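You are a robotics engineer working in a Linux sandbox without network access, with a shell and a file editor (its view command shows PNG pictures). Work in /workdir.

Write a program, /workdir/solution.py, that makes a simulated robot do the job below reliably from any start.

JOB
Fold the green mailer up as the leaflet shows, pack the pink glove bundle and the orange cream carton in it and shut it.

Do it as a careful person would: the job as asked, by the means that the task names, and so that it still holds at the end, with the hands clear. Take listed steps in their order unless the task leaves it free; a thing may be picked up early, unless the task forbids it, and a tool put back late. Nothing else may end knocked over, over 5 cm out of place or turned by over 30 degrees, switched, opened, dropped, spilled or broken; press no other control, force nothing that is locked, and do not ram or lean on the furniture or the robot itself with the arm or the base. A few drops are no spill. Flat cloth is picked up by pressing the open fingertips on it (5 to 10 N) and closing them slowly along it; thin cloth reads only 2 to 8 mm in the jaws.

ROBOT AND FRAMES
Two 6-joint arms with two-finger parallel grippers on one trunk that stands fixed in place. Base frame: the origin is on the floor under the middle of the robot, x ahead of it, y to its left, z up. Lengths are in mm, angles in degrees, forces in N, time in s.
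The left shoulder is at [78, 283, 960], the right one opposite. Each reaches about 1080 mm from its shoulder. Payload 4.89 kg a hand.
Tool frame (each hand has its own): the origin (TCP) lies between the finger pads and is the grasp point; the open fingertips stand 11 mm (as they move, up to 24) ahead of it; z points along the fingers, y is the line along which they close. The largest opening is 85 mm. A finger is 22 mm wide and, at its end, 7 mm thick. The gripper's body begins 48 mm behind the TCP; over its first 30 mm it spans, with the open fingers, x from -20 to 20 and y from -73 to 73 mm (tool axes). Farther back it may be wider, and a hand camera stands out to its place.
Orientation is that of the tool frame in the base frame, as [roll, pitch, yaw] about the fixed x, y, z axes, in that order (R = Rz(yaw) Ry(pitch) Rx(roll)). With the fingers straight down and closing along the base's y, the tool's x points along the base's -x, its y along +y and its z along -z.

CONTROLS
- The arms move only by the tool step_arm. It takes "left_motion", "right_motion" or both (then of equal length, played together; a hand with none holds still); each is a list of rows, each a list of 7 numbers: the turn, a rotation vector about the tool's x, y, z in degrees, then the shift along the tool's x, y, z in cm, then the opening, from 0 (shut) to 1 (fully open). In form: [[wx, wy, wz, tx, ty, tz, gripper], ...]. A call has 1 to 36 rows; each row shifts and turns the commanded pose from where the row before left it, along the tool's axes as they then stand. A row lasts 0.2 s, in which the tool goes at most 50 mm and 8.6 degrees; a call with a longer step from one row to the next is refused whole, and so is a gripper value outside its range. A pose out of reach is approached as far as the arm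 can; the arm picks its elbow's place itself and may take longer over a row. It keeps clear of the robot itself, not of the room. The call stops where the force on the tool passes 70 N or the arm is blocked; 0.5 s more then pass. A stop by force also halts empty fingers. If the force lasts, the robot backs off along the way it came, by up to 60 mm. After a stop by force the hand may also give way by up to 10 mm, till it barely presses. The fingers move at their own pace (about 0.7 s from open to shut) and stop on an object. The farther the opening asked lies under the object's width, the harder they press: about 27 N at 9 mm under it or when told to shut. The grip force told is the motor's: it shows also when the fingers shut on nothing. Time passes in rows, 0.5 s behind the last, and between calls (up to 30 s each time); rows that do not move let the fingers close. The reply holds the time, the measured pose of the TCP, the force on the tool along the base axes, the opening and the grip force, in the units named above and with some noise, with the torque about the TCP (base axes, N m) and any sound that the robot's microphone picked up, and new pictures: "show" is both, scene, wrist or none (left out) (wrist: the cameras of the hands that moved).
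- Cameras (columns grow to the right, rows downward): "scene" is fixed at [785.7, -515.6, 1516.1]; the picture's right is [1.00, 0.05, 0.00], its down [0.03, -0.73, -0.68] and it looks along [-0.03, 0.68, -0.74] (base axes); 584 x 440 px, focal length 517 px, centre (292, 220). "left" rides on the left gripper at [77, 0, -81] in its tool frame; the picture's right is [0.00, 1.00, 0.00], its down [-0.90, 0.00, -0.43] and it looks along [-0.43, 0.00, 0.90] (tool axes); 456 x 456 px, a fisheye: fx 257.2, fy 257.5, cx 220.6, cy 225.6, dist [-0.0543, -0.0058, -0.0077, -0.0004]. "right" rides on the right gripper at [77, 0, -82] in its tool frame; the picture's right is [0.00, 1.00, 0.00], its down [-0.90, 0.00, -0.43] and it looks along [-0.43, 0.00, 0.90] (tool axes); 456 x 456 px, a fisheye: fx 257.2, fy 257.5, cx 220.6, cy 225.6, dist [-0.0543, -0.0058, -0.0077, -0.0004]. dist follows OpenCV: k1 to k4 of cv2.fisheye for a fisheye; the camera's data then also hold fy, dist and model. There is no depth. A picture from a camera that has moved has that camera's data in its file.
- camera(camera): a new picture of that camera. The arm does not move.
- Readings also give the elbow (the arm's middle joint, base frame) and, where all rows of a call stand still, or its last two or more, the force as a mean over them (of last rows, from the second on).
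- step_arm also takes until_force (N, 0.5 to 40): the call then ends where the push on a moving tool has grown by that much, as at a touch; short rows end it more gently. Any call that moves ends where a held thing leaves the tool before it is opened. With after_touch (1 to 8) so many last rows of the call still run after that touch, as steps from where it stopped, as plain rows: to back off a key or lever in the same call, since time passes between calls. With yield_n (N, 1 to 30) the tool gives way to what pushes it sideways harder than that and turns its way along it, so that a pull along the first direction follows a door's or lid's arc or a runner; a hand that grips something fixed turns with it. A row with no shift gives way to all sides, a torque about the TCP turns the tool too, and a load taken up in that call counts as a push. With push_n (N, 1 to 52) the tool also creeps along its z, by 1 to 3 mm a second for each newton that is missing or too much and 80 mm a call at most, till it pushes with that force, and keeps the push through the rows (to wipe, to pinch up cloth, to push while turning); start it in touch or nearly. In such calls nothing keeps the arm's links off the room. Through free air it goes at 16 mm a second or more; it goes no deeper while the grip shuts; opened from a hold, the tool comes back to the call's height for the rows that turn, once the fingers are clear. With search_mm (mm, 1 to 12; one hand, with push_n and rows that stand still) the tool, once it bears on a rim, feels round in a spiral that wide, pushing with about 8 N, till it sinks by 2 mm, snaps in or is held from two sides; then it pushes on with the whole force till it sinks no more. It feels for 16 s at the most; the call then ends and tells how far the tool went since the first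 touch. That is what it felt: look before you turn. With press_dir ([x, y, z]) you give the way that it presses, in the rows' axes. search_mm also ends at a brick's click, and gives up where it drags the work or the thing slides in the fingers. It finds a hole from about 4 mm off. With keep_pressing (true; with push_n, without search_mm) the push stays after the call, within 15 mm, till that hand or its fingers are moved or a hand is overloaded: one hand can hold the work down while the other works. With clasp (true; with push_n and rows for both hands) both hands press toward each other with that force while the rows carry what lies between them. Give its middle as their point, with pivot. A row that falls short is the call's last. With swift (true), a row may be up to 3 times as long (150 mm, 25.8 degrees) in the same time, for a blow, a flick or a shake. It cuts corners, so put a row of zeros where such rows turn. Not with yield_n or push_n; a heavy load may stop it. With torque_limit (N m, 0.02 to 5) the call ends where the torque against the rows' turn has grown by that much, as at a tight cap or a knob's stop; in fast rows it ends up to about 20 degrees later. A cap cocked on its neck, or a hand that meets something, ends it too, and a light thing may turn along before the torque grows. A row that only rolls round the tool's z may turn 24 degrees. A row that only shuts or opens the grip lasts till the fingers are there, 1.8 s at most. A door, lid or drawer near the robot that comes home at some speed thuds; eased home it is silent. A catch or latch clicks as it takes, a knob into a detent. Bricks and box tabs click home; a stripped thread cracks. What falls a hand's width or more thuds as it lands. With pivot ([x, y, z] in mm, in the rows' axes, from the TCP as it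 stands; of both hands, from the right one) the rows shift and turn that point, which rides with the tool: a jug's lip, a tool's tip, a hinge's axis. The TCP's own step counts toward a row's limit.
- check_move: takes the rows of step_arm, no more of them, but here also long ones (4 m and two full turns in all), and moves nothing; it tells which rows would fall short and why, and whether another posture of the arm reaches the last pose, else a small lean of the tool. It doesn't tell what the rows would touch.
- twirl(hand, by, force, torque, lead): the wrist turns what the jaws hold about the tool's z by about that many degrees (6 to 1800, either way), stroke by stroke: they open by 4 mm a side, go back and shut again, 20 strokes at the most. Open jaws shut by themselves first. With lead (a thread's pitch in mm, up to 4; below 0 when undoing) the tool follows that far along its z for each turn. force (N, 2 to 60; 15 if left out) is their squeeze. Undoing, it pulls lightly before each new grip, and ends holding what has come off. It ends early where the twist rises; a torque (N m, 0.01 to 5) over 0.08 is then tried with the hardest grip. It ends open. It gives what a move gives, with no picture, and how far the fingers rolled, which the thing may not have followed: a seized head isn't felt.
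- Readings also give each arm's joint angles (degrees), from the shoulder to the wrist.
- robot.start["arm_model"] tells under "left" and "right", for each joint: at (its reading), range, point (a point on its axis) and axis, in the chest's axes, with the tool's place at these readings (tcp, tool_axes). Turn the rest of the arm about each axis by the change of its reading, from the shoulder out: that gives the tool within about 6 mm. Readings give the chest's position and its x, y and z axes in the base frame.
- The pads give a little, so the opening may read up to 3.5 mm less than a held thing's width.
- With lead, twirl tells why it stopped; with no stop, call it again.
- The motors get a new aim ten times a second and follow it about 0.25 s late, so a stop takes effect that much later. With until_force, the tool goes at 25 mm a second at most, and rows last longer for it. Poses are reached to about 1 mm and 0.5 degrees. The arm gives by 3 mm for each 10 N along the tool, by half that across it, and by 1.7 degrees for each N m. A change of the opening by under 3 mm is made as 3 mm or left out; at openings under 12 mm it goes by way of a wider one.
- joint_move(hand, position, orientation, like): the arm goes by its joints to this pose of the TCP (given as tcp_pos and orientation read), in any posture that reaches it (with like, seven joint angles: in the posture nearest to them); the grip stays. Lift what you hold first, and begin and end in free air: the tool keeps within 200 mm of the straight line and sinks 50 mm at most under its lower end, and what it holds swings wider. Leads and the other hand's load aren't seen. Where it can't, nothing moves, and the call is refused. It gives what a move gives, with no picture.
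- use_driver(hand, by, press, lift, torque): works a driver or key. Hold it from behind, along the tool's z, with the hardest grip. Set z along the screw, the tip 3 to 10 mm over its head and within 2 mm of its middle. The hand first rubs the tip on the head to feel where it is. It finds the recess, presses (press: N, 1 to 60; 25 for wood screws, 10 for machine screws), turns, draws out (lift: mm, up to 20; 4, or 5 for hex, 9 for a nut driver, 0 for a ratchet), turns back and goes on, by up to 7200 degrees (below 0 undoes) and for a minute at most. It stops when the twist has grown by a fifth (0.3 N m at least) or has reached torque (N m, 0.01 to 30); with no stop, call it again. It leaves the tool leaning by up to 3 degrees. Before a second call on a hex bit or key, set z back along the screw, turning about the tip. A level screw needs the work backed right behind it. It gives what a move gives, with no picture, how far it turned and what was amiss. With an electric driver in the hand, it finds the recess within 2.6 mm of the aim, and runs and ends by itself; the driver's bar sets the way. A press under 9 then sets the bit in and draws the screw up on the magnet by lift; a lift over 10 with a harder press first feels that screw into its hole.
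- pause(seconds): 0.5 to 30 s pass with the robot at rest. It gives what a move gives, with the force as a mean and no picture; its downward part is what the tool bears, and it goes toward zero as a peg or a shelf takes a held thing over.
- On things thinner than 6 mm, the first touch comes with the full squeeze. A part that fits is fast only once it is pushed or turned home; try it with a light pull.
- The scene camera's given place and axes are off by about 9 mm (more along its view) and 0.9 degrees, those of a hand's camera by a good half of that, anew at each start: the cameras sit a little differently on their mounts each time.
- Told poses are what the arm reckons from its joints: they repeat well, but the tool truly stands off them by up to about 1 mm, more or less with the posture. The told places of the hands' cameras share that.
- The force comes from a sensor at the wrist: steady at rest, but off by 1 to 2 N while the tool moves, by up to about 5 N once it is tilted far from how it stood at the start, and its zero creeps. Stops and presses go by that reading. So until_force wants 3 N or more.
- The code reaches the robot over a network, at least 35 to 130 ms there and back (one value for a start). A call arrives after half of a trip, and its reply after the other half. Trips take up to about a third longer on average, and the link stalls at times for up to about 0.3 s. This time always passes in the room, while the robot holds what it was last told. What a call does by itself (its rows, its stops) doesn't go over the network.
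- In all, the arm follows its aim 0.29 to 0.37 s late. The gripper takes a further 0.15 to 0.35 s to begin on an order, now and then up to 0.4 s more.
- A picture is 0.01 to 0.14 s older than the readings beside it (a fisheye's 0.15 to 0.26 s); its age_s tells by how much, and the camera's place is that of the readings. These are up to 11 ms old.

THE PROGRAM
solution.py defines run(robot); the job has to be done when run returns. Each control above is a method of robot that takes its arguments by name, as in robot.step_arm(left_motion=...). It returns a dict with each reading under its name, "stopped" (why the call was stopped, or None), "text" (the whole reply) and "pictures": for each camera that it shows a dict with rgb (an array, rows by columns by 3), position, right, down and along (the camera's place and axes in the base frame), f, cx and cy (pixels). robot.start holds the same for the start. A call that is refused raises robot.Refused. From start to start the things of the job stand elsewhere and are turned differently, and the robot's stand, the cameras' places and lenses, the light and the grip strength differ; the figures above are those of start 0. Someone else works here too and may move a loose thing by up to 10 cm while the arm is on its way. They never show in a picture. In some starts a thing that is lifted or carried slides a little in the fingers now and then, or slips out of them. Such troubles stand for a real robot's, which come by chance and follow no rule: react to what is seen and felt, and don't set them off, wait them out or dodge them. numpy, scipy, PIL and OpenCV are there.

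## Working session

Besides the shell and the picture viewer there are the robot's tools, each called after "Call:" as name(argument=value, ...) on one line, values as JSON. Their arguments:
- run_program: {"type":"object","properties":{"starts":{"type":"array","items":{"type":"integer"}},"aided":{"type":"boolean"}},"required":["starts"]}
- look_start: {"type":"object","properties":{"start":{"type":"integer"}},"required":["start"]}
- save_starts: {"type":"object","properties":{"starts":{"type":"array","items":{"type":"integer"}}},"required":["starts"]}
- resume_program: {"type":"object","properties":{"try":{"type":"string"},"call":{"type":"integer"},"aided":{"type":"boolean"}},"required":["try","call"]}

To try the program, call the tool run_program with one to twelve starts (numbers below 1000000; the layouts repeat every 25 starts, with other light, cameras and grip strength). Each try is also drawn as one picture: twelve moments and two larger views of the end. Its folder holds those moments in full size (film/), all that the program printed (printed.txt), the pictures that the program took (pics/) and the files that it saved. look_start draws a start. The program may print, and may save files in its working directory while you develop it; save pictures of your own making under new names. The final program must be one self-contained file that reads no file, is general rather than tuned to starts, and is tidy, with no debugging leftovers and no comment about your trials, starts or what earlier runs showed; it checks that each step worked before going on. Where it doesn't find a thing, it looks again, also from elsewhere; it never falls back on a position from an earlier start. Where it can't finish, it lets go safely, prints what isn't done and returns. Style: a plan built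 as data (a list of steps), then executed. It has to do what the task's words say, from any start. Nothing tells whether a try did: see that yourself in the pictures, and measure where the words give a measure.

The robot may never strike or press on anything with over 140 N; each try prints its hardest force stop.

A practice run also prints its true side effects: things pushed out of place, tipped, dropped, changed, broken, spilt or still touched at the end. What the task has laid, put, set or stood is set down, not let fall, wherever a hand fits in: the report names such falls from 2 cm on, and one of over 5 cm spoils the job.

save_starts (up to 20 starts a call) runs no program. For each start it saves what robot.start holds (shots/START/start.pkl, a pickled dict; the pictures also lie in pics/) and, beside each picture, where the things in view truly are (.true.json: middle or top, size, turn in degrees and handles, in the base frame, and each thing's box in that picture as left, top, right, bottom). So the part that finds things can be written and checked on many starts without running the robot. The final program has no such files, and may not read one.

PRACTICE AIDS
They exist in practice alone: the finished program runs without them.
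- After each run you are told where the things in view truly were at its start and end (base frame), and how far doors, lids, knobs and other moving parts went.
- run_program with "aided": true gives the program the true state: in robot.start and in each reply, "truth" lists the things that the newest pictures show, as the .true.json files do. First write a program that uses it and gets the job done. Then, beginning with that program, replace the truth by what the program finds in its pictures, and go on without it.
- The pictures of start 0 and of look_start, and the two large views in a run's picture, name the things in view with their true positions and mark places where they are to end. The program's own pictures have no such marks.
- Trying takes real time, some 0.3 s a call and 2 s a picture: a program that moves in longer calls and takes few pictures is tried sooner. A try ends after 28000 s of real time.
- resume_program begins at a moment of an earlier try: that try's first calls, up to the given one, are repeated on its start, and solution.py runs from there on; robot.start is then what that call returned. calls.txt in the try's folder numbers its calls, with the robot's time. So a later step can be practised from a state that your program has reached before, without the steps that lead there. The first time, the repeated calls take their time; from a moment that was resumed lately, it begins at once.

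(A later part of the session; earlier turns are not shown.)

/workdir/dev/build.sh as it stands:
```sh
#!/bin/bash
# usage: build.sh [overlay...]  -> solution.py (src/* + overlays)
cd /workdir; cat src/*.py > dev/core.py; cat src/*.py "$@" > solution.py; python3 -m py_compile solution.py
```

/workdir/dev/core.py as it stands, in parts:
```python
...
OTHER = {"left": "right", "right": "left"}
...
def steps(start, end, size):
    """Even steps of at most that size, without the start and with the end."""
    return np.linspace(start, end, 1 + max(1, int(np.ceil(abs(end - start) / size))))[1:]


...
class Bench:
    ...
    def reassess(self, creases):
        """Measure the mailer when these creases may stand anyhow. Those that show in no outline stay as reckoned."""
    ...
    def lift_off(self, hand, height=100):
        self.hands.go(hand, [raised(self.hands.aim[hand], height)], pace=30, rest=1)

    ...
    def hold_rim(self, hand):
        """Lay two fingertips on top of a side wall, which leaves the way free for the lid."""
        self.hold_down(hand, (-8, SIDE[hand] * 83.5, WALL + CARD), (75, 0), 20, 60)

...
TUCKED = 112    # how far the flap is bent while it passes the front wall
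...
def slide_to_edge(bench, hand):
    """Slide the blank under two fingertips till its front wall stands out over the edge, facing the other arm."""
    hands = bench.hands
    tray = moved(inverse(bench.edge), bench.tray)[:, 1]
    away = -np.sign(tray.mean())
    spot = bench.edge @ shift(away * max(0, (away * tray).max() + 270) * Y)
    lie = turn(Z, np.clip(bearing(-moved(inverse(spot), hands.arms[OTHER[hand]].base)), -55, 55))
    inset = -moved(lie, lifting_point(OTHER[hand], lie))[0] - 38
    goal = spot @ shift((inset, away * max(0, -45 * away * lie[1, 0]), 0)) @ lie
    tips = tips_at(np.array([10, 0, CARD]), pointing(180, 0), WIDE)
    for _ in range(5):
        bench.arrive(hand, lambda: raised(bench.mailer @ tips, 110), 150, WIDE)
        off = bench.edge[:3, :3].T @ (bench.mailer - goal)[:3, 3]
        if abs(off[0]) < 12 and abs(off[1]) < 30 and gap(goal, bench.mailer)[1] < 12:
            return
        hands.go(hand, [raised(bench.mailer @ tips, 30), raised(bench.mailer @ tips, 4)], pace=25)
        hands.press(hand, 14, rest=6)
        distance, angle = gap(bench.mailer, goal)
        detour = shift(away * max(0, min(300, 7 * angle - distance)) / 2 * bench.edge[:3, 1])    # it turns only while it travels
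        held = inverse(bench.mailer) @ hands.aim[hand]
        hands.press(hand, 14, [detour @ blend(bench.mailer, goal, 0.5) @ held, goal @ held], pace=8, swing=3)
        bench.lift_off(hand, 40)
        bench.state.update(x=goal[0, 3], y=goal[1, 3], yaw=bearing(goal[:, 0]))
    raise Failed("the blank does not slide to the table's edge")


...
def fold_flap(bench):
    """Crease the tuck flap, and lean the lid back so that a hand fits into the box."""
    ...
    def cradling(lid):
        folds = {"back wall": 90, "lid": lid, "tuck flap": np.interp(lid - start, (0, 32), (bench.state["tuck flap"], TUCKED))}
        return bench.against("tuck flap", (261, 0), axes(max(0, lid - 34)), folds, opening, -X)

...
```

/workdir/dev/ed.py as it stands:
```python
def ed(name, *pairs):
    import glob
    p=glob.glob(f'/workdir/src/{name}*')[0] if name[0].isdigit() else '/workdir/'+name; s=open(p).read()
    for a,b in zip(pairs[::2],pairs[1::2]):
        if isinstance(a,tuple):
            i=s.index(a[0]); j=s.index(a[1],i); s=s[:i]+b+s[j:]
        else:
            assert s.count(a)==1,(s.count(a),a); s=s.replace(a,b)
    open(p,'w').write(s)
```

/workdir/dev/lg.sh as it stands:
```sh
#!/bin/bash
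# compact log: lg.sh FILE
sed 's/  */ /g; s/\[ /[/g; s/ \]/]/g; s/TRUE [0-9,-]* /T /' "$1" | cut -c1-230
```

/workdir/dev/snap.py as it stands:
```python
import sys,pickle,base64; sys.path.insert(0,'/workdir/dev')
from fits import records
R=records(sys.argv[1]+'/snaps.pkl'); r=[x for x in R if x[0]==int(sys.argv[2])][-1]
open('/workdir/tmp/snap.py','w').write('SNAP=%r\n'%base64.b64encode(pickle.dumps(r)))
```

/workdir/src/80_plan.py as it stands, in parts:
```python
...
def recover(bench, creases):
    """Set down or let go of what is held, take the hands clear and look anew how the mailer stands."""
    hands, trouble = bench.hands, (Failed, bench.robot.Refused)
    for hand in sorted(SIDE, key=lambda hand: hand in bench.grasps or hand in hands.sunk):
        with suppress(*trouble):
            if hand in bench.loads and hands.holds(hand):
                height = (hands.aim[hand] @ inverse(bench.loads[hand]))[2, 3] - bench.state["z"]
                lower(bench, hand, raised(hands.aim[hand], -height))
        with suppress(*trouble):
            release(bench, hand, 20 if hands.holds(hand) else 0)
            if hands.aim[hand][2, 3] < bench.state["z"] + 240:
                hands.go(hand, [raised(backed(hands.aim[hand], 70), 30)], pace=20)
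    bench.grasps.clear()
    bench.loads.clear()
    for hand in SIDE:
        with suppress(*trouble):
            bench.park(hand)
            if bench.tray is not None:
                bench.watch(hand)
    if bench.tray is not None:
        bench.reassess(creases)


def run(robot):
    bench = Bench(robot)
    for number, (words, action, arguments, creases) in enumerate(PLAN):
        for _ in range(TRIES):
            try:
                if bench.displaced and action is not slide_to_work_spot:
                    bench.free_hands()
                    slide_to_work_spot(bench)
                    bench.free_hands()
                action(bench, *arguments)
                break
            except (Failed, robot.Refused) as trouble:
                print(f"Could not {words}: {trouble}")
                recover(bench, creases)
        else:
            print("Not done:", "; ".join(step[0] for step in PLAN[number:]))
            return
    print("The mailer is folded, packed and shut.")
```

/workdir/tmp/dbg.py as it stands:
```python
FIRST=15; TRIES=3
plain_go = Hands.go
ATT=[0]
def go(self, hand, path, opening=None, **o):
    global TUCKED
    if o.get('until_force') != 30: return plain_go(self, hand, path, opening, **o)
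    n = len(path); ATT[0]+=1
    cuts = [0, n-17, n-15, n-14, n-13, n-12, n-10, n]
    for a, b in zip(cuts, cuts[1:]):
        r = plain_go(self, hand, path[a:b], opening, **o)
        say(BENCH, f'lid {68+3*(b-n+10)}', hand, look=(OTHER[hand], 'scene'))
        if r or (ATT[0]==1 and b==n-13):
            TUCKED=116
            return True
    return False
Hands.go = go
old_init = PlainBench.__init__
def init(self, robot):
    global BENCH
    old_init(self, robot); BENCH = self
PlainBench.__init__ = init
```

Call:
resume_program(try="030_start29", call=412, aided=true)

```text
start 29: the program ran to its end; ended at 835 s after 80 calls; force stops 0; side effects: none; picture: runs/033_start29/film.png
truly, at the start (base frame, mm): green mailer middle [752.0, 133.0, 731.0], turned -41.0 degrees; pink glove bundle middle [985.0, -108.0, 743.0], turned -153.0 degrees; green mailer inside top [755.0, 136.0, 733.0], turned -41.0 degrees; orange cream carton middle [1049.0, -232.0, 743.0], turned -153.0 degrees; green mailer left back ear middle [725.0, 270.0, 731.0], turned to 0.0 degrees (shut 90.0, open 0.0); green mailer left lid wing middle [790.0, 331.0, 731.0], turned to 0.0 degrees (shut 90.0, open 0.0); green mailer left inner wall middle [609.0, 256.0, 731.0], turned to 0.0 degrees (shut 90.0, open 0.0); green mailer left wall top middle [635.0, 234.0, 731.0], turned to 0.0 degrees (shut 90.0, open 0.0); green mailer left outer wall middle [661.0, 211.0, 731.0], turned to -0.0 degrees (shut 90.0, open 0.0); green mailer back wall middle [809.0, 200.0, 731.0], turned to -0.0 degrees (shut 90.0, open 0.0); green mailer lid middle [866.0, 265.0, 731.0], turned to -0.0 degrees (shut 90.0, open 0.0); green mailer tuck flap middle [920.0, 328.0, 731.0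], turned to -0.0 degrees (shut 90.0, open 0.0); green mailer left front ear middle [612.0, 139.0, 731.0], turned to -0.0 degrees (shut 90.0, open 0.0); green mailer front wall middle [695.0, 66.0, 731.0], turned to 0.0 degrees (shut 90.0, open 0.0); green mailer right lid wing middle [942.0, 200.0, 731.0], turned to 0.0 degrees (shut 90.0, open 0.0); green mailer right back ear middle [892.0, 127.0, 731.0], turned to 0.0 degrees (shut 90.0, open 0.0)
truly, at the end (base frame, mm): green mailer middle [646.0, 165.0, 731.0], turned -88.0 degrees; pink glove bundle middle [644.0, 158.0, 742.0], turned 4.0 degrees; orange cream carton middle [648.0, 152.0, 760.0], turned 2.0 degrees; green mailer left lid wing middle [651.0, 243.0, 831.0], turned to 86.7 degrees (shut 90.0, open 0.0); green mailer right lid wing middle [657.0, 90.0, 831.0], turned to 93.8 degrees (shut 90.0, open 0.0); green mailer right wall top middle [649.0, 80.0, 794.0], turned to 91.5 degrees (shut 90.0, open 0.0); green mailer left wall top middle [643.0, 250.0, 794.0], turned to 91.9 degrees (shut 90.0, open 0.0); green mailer right outer wall middle [649.0, 76.0, 763.0], turned to 89.6 degrees (shut 90.0, open 0.0); green mailer left outer wall middle [643.0, 253.0, 763.0], turned to 89.6 degrees (shut 90.0, open 0.0); green mailer tuck flap middle [620.0, 164.0, 888.0], turned to 64.2 degrees (shut 90.0, open 0.0); green mailer lid middle [675.0, 166.0, 842.0], turned to 28.8 degrees (shut 90.0, open 0.0); green mailer front wall middle [589.0, 163.0, 763.0], turned to 89.5 degrees (shut 90.0, open 0.0); green mailer back wall middle [702.0, 167.0, 763.0], turned to 90.8 degrees (shut 90.0, open 0.0); small blue tray middle [983.0, -186.0, 734.0], turned -159.0 degrees
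truly, parts that move: green mailer left back ear turns from 90 (shut) to 0 (open) degrees: 0 at the start, -2.2 to 149.6 on the way, 89.5 at the end; green mailer left lid wing turns from 90 (shut) to 0 (open) degrees: 0 at the start, 0 to 146.5 on the way, 86.7 at the end; green mailer left inner wall turns from 90 (shut) to 0 (open) degrees: 0 at the start, 0 to 109.7 on the way, 87.4 at the end; green mailer left wall top turns from 90 (shut) to 0 (open) degrees: 0 at the start, 0 to 94.8 on the way, 91.9 at the end; green mailer left outer wall turns from 90 (shut) to 0 (open) degrees: -0 at the start, -0 to 90.4 on the way, 89.6 at the end; green mailer back wall turns from 90 (shut) to 0 (open) degrees: -0 at the start, -0 to 136.1 on the way, 90.8 at the end; green mailer lid turns from 90 (shut) to 0 (open) degrees: -0 at the start, -47.3 to 55.1 on the way, 28.8 at the end; green mailer tuck flap turns from 90 (shut) to 0 (open) degrees: -0 at the start, -0.7 to 109.9 on the way, 64.2 at the end
Could not shut the lid: something is in the lid's way
Could not shut the lid: the left hand cannot reach its next place
Could not shut the lid: the left hand cannot reach its next place
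Not done: shut the lid
```

```bash
cd /workdir; dev/lg.sh runs/033*/log.txt | sed -E 's/ [po]\([^)]*\)//g'
```

```text
[415] seen 646.2,172.8,730.7 y2.4 l=-16.2 tf=51.7 fw=89.8 bw=85.7 misfit 0.041 0.018 0.016 T y2 t0 llw=87 rlw=94
[419] seen 647.2,172.0,730.7 y2.4 fw=89.3 bw=86.0 misfit 0.030 0.017 0.013 T y2 t0 bw=89 fw=89 llw=87 l=-22 rlw=94 tf=52
[421] holding r p[-8.3 -102.1 79.9] e[0. 0. 0.] F[3.4 -3. 19.8] w60.5 oF[0. 0.6 -1.] [-0.3 -0.3 -1.4] 
[425] lid 47 l p[-22.5 0.7 139.8] e[-0.3 0.7 1.4] F[-1.6 1. 4.] w39.3 oF[3.5 -3.6 19.3] T y2 t0 bw=91 fw=89 llw=88 l=43 rlw=94 tf=109
[428] lid 53 l p[-29.7 0.6 131.] e[-0.2 0.6 1.3] F[-2.1 1.7 4.7] w39.3 oF[3. -3.4 19.2] T y2 t0 bw=91 fw=89 llw=88 l=49 rlw=94 tf=109
[431] lid 56 l p[-33.3 0.6 126.3] e[-0.5 0.6 1.2] F[-1.5 1.3 4.1] w39.3 oF[3.3 -3.4 19.5] T y2 t0 bw=91 fw=89 llw=88 l=52 rlw=94 tf=110
[434] lid 59 l p[-36.4 0.4 121.5] e[-0.5 0.4 1.1] F[-2.4 1.8 4.2] w39.3 oF[3.1 -3.4 19.5] T y2 t0 bw=91 fw=89 llw=88 l=55 rlw=94 tf=110
XX [434] shut_lid:1189 [-36.4 0.4 121.5] [-8.3 -102.2 79.9]
>> Could not shut the lid: something is in the lid's way
[445] seen 646.4,170.3,730.7 y1.7 fw=83.3 bw=117.6 misfit 0.033 0.106 0.156 T y2 t0 bw=91 fw=89 llw=87 l=29 rlw=94 tf=64
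[448] seen 646.8,169.8,730.7 y2.4 l=31.0 tf=61.0 fw=89.1 bw=89.8 misfit 0.000 0.001 0.003 T y2 t0 bw=91 fw=89 llw=87 l=29 rlw=94 tf=64
[451] seen 646.7,169.8,730.7 y2.4 l=30.8 tf=62.1 fw=89.0 bw=89.8 misfit 0.000 0.001 0.003 T y2 t0 bw=91 fw=89 llw=87 l=29 rlw=94 tf=64
[454] seen 646.6,169.8,730.7 y2.3 l=30.9 fw=89.2 bw=89.7 misfit 0.000 0.001 0.004 T y2 t0 bw=91 fw=89 llw=87 l=29 rlw=94 tf=64
[458] seen 646.7,169.7,730.7 y2.1 fw=89.7 bw=89.6 misfit 0.001 0.002 0.012 T y2 t0 bw=91 fw=89 llw=87 l=29 rlw=94 tf=64
[460] holding r p[-7.8 -101.9 80.] e[0. 0. 0.] F[3.4 -2.7 20.4] w60.5 oF[-0.6 0.8 -1.] [0.2 -0. -1.3] 
XX [460] travel:628<travel:749<arrive:754<pinch:823<fold_flap:1154<shut_lid:1171 [-3.6 173.2 169.2] [-7.8 -101.9 80.]
>> Could not shut the lid: the left hand cannot reach its next place
[470] seen 646.8,167.3,730.7 y2.1 fw=89.8 bw=89.4 misfit 0.000 0.000 0.005 T y2 t0 bw=91 fw=89 llw=87 l=29 rlw=94 tf=64
[473] seen 646.8,167.2,730.7 y2.2 l=30.9 tf=61.8 fw=89.4 bw=89.4 misfit 0.000 0.001 0.002 T y2 t0 bw=91 fw=89 llw=87 l=29 rlw=94 tf=64
[476] seen 646.8,167.2,730.7 y2.3 l=31.0 fw=89.5 bw=89.4 misfit 0.000 0.001 0.004 T y2 t0 bw=91 fw=89 llw=87 l=29 rlw=94 tf=64
[480] seen 647.3,166.9,730.7 y2.4 fw=88.5 bw=89.4 misfit 0.001 0.001 0.021 T y2 t0 bw=91 fw=89 llw=87 l=29 rlw=94 tf=64
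[482] holding r p[-7.1 -102.4 79.9] e[0. 0. 0.] F[3.5 -2.1 19.9] w60.5 oF[-0.8 0.3 -0.5] [0.9 -0.5 -1.4] 
XX [482] travel:628<travel:749<arrive:754<pinch:823<fold_flap:1154<shut_lid:1171 [-3.7 173.6 169.5] [-7.1 -102.4 79.9]
>> Could not shut the lid: the left hand cannot reach its next place
[492] seen 646.4,165.6,730.7 y2.5 fw=89.3 bw=89.3 misfit 0.000 0.001 0.003 T y2 t0 bw=91 fw=90 llw=87 l=29 rlw=94 tf=64
>> Not done: shut the lid
```

```bash
cd /workdir; PYTHONPATH=dev python3 - <<'EOF'
from ed import ed
ed('60','TUCKED = 112 ','TUCKED = 117 ',
'''    if 10 < bench.state["lid"] < 68:
        fold_flap(bench)
    bench.hold_rim(OTHER[hand])
    start = bench.state["lid"]
''','''    bench.hold_rim(OTHER[hand])
    start, flap = bench.state["lid"], bench.state["tuck flap"]
''',
'''    def cradling(lid):
        folds = {"back wall": 90, "lid": lid, "tuck flap": np.interp(lid - start, (0, 32), (bench.state["tuck flap"], TUCKED))}
''','''    def cradling(lid, flap=TUCKED):
        folds = {"back wall": 90, "lid": lid, "tuck flap": flap}
''',
'''    path = [*map(cradling, np.arange(68, start - 2, -3)[::-1]), *map(pressing, steps(68, 88, 2))]
''','''    path, bent = [*map(pressing, steps(68, 88, 2))], min(start + 32, 48)
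    if start < 62:      # the flap is not yet behind the front wall
        path[:0] = [*map(cradling, *np.linspace((start, flap), (bent, TUCKED), 12).T), *map(cradling, steps(bent, 68, 3))]
''')
ed('80','''            if hands.aim[hand][2, 3] < bench''','''            if hand in hands.sunk:
                bench.lift_off(hand, 40)
            if hands.aim[hand][2, 3] < bench''')
EOF
sed -i 's/TUCKED=116/pass/' tmp/dbg.py; dev/build.sh dev/aid.py tmp/snap.py tmp/dbg.py
```

```text
(no output)
```

Call:
resume_program(try="030_start29", call=412, aided=true)

```text
start 29: the program ran to its end; ended at 829 s after 82 calls; force stops 0; side effects: none; picture: runs/034_start29/film.png
truly, at the start (base frame, mm): green mailer middle [752.0, 133.0, 731.0], turned -41.0 degrees; pink glove bundle middle [985.0, -108.0, 743.0], turned -153.0 degrees; green mailer inside top [755.0, 136.0, 733.0], turned -41.0 degrees; orange cream carton middle [1049.0, -232.0, 743.0], turned -153.0 degrees; green mailer left back ear middle [725.0, 270.0, 731.0], turned to 0.0 degrees (shut 90.0, open 0.0); green mailer left lid wing middle [790.0, 331.0, 731.0], turned to 0.0 degrees (shut 90.0, open 0.0); green mailer left inner wall middle [609.0, 256.0, 731.0], turned to 0.0 degrees (shut 90.0, open 0.0); green mailer left wall top middle [635.0, 234.0, 731.0], turned to 0.0 degrees (shut 90.0, open 0.0); green mailer left outer wall middle [661.0, 211.0, 731.0], turned to -0.0 degrees (shut 90.0, open 0.0); green mailer back wall middle [809.0, 200.0, 731.0], turned to -0.0 degrees (shut 90.0, open 0.0); green mailer lid middle [866.0, 265.0, 731.0], turned to -0.0 degrees (shut 90.0, open 0.0); green mailer tuck flap middle [920.0, 328.0, 731.0], turned to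 -0.0 degrees (shut 90.0, open 0.0); green mailer left front ear middle [612.0, 139.0, 731.0], turned to -0.0 degrees (shut 90.0, open 0.0); green mailer front wall middle [695.0, 66.0, 731.0], turned to 0.0 degrees (shut 90.0, open 0.0); green mailer right lid wing middle [942.0, 200.0, 731.0], turned to 0.0 degrees (shut 90.0, open 0.0); green mailer right back ear middle [892.0, 127.0, 731.0], turned to 0.0 degrees (shut 90.0, open 0.0)
truly, at the end (base frame, mm): green mailer right wall top middle [649.0, 86.0, 794.0], turned to 91.5 degrees (shut 90.0, open 0.0); green mailer left wall top middle [643.0, 256.0, 794.0], turned to 91.9 degrees (shut 90.0, open 0.0); green mailer right outer wall middle [649.0, 82.0, 763.0], turned to 89.6 degrees (shut 90.0, open 0.0); green mailer left outer wall middle [643.0, 259.0, 763.0], turned to 89.6 degrees (shut 90.0, open 0.0); green mailer left lid wing middle [645.0, 248.0, 769.0], turned to 89.0 degrees (shut 90.0, open 0.0); green mailer right lid wing middle [650.0, 96.0, 769.0], turned to 94.1 degrees (shut 90.0, open 0.0); green mailer right inner wall middle [649.0, 90.0, 763.0], turned to 87.9 degrees (shut 90.0, open 0.0); green mailer left inner wall middle [644.0, 252.0, 763.0], turned to 87.4 degrees (shut 90.0, open 0.0); green mailer lid middle [647.0, 171.0, 792.0], turned to 91.2 degrees (shut 90.0, open 0.0); green mailer front wall middle [590.0, 169.0, 763.0], turned to 89.3 degrees (shut 90.0, open 0.0); green mailer back wall middle [702.0, 173.0, 763.0], turned to 91.1 degrees (shut 90.0, open 0.0); small blue tray middle [983.0, -186.0, 734.0], turned -159.0 degrees
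truly, parts that move: green mailer left back ear turns from 90 (shut) to 0 (open) degrees: 0 at the start, 0 to 89.5 on the way, 89.5 at the end; green mailer left lid wing turns from 90 (shut) to 0 (open) degrees: 0 at the start, 0 to 89 on the way, 89 at the end; green mailer left inner wall turns from 90 (shut) to 0 (open) degrees: 0 at the start, 0 to 87.4 on the way, 87.4 at the end; green mailer left wall top turns from 90 (shut) to 0 (open) degrees: 0 at the start, 0 to 92 on the way, 91.9 at the end; green mailer left outer wall turns from 90 (shut) to 0 (open) degrees: -0 at the start, -0 to 89.6 on the way, 89.6 at the end; green mailer back wall turns from 90 (shut) to 0 (open) degrees: -0 at the start, -0 to 91.2 on the way, 91.1 at the end; green mailer lid turns from 90 (shut) to 0 (open) degrees: -0 at the start, -21.6 to 91.3 on the way, 91.2 at the end; green mailer tuck flap turns from 90 (shut) to 0 (open) degrees: -0 at the start, -0 to 114.8 on the way, 88.4 at the end
Could not shut the lid: something is in the lid's way
The mailer is folded, packed and shut.
```

```bash
cd /workdir; dev/lg.sh runs/034*/log.txt | sed -E 's/ [po]\([^)]*\)//g'
```

```text
[415] seen 646.6,172.7,730.7 y2.3 l=-16.0 tf=51.4 fw=89.5 bw=85.8 misfit 0.041 0.018 0.015 T y2 t0 llw=87 rlw=94
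[419] seen 647.2,172.1,730.7 y2.4 fw=89.4 bw=85.9 misfit 0.030 0.017 0.012 T y2 t0 bw=89 fw=89 llw=87 l=-22 rlw=94 tf=52
[421] holding r p[-8. -101.9 79.9] e[0. 0. 0.] F[2.5 -2.9 19.4] w60.5 oF[-0.2 0.5 -0.9] [0. -0.1 -1.4] 
[425] lid 47 l p[-21.2 0.7 137.3] e[-0.3 0.7 1.2] F[-2.1 0.9 4.] w38.7 oF[3.2 -3.5 19.4] T y2 t0 bw=91 fw=89 llw=88 l=43 rlw=94 tf=114
[428] lid 53 l p[-28. 0.4 129.5] e[-0.3 0.4 1.5] F[-1.5 1.7 3.3] w38.7 oF[2.9 -3.6 19.4] T y2 t0 bw=91 fw=89 llw=88 l=49 rlw=94 tf=114
[431] lid 56 l p[-31.3 0.4 125.6] e[-0.5 0.4 2.] F[-2.3 1. 4.] w38.7 oF[3. -3.6 19.2] T y2 t0 bw=91 fw=89 llw=88 l=51 rlw=94 tf=114
[434] lid 59 l p[-33.6 0.3 121.2] e[0. 0.3 2.] F[-2.5 1.1 4.4] w38.7 oF[3. -3.4 19.2] T y2 t0 bw=91 fw=89 llw=88 l=54 rlw=94 tf=114
XX [434] shut_lid:1189 [-33.6 0.3 121.2] [-8. -102. 79.9]
>> Could not shut the lid: something is in the lid's way
[446] seen 646.4,172.2,730.7 y1.6 fw=83.2 bw=117.2 misfit 0.038 0.106 0.157 T y2 t0 bw=91 fw=89 llw=87 l=29 rlw=94 tf=67
[449] seen 646.9,171.7,730.7 y2.4 l=30.9 tf=63.2 fw=89.0 bw=90.1 misfit 0.000 0.002 0.005 T y2 t0 bw=91 fw=89 llw=87 l=29 rlw=94 tf=67
[452] seen 646.9,171.7,730.7 y2.4 l=31.0 tf=63.0 fw=89.0 bw=90.1 misfit 0.000 0.002 0.005 T y2 t0 bw=91 fw=89 llw=87 l=29 rlw=94 tf=67
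[456] seen 647.3,171.8,730.7 y2.5 fw=89.2 bw=89.6 misfit 0.001 0.001 0.007 T y2 t0 bw=91 fw=89 llw=87 l=29 rlw=94 tf=67
[458] holding r p[-7.7 -102.3 80.] e[0. 0. 0.] F[2.8 -3.3 19.9] w60.5 oF[-0.7 0.8 -0.4] [0.3 -0.4 -1.3] 
[462] lid 47 l p[-21.7 0.7 136.6] e[-0.5 0.7 0.8] F[-3.8 1.8 4.1] w38.7 oF[3.5 -3.5 19.8] T y2 t0 bw=90 fw=89 llw=88 l=47 rlw=94 tf=114
[465] lid 53 l p[-28.1 0.4 128.2] e[-0.2 0.4 0.5] F[-2.6 0.4 4.1] w38.7 oF[3.1 -3.6 20.] T y2 t0 bw=90 fw=89 llw=88 l=52 rlw=94 tf=115
[468] lid 56 l p[-30.8 1. 124.5] e[0.2 1. 1.] F[-2.8 -1.1 3.7] w38.7 oF[3.4 -3.7 19.6] T y2 t0 bw=90 fw=89 llw=88 l=54 rlw=94 tf=115
[471] lid 59 l p[-33.8 0.5 120.] e[-0. 0.5 1.] F[-2.5 0.1 3.8] w38.7 oF[3. -3.6 19.6] T y2 t0 bw=90 fw=89 llw=88 l=56 rlw=94 tf=114
[474] lid 62 l p[-36.6 0.6 115.3] e[-0.2 0.6 0.8] F[-2.8 0.1 4.] w38.7 oF[3.1 -3.6 19.7] T y2 t0 bw=90 fw=89 llw=88 l=58 rlw=94 tf=114
[477] lid 68 l p[-41.1 0.5 105.6] e[-0.2 0.5 0.6] F[-3.3 -0.9 4.] w38.7 oF[3.3 -3.5 20.1] T y2 t0 bw=90 fw=89 llw=88 l=64 rlw=94 tf=114
[480] lid 98 l p[-42.9 0.4 91.8] e[0.8 0.4 0.3] F[-0.8 0.7 2.6] w36.4 oF[3.1 -3.8 19.8] T y2 t0 bw=91 fw=89 llw=89 l=87 rlw=94 tf=93
[481] lid 88 l p[-42.9 0.4 91.8] e[0.8 0.4 0.3] F[-0.8 0.7 2.6] w36.4 oF[3.1 -3.8 19.8] T y2 t0 bw=91 fw=89 llw=89 l=87 rlw=94 tf=93
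[483] pressed l p[-43.5 0.3 85.5] e[0. 0. 0.] F[-0.6 -0.4 5.1] w36.8 oF[3.1 -3.6 19.8] T y2 t0 bw=91 fw=89 llw=89 l=91 rlw=94 tf=88
[488] seen 647.2,172.2,730.7 y2.7 l=84.1 fw=87.6 bw=89.4 misfit 0.001 0.002 0.002 T y2 t0 bw=91 fw=89 llw=89 l=91 rlw=94 tf=88
[494] seen 646.3,172.4,730.7 y2.4 l=81.6 fw=89.1 bw=89.2 misfit 0.001 0.000 0.001 TRUE bw=91 fw=89 llw=89 l=91 rlw=94
== [494] t=829 #15 shut the lid
>> The mailer is folded, packed and shut.
```

```bash
cd /workdir; PYTHONPATH=dev python3 - <<'EOF'
from ed import ed
s=open('src/80_plan.py').read()
s=s.replace('    hands, trouble = bench.hands, (Failed, bench.robot.Refused)\n','    hands = bench.hands\n').replace('suppress(*trouble)','suppress(Exception)').replace('except (Failed, robot.Refused) as trouble','except Exception as trouble')
s=s.replace('''    if bench.tray is not None:
        bench.reassess(creases)
''','''    if bench.tray is not None:
        with suppress(Exception):
            bench.reassess(creases)
''')
open('src/80_plan.py','w').write(s)
EOF
dev/build.sh dev/aid.py; cp -r src bak/src_ctx7a; timeout 550 python3 dev/dry.py 16 3 12 2>&1 | tail -5; dev/build.sh dev/aid.py
```

```text
16 (661,185 i112) p:r15 (spot 96,92) p:r0 o:r38 (spot 96,92) o:r0 | #3llow=814@slip_under:1008 #12rlow=814@hold_down:805 #15rlow=814@hold_down:805
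3 (623,149 i160) p:r0 o:r38 (spot 222,103) o:r0 | #3llow=814@slip_under:1008
12 (546,-13 i160) p:r0 o:r0 | #1lplate=69@raise_front_wall:959 #3llow=814@slip_under:1008
```

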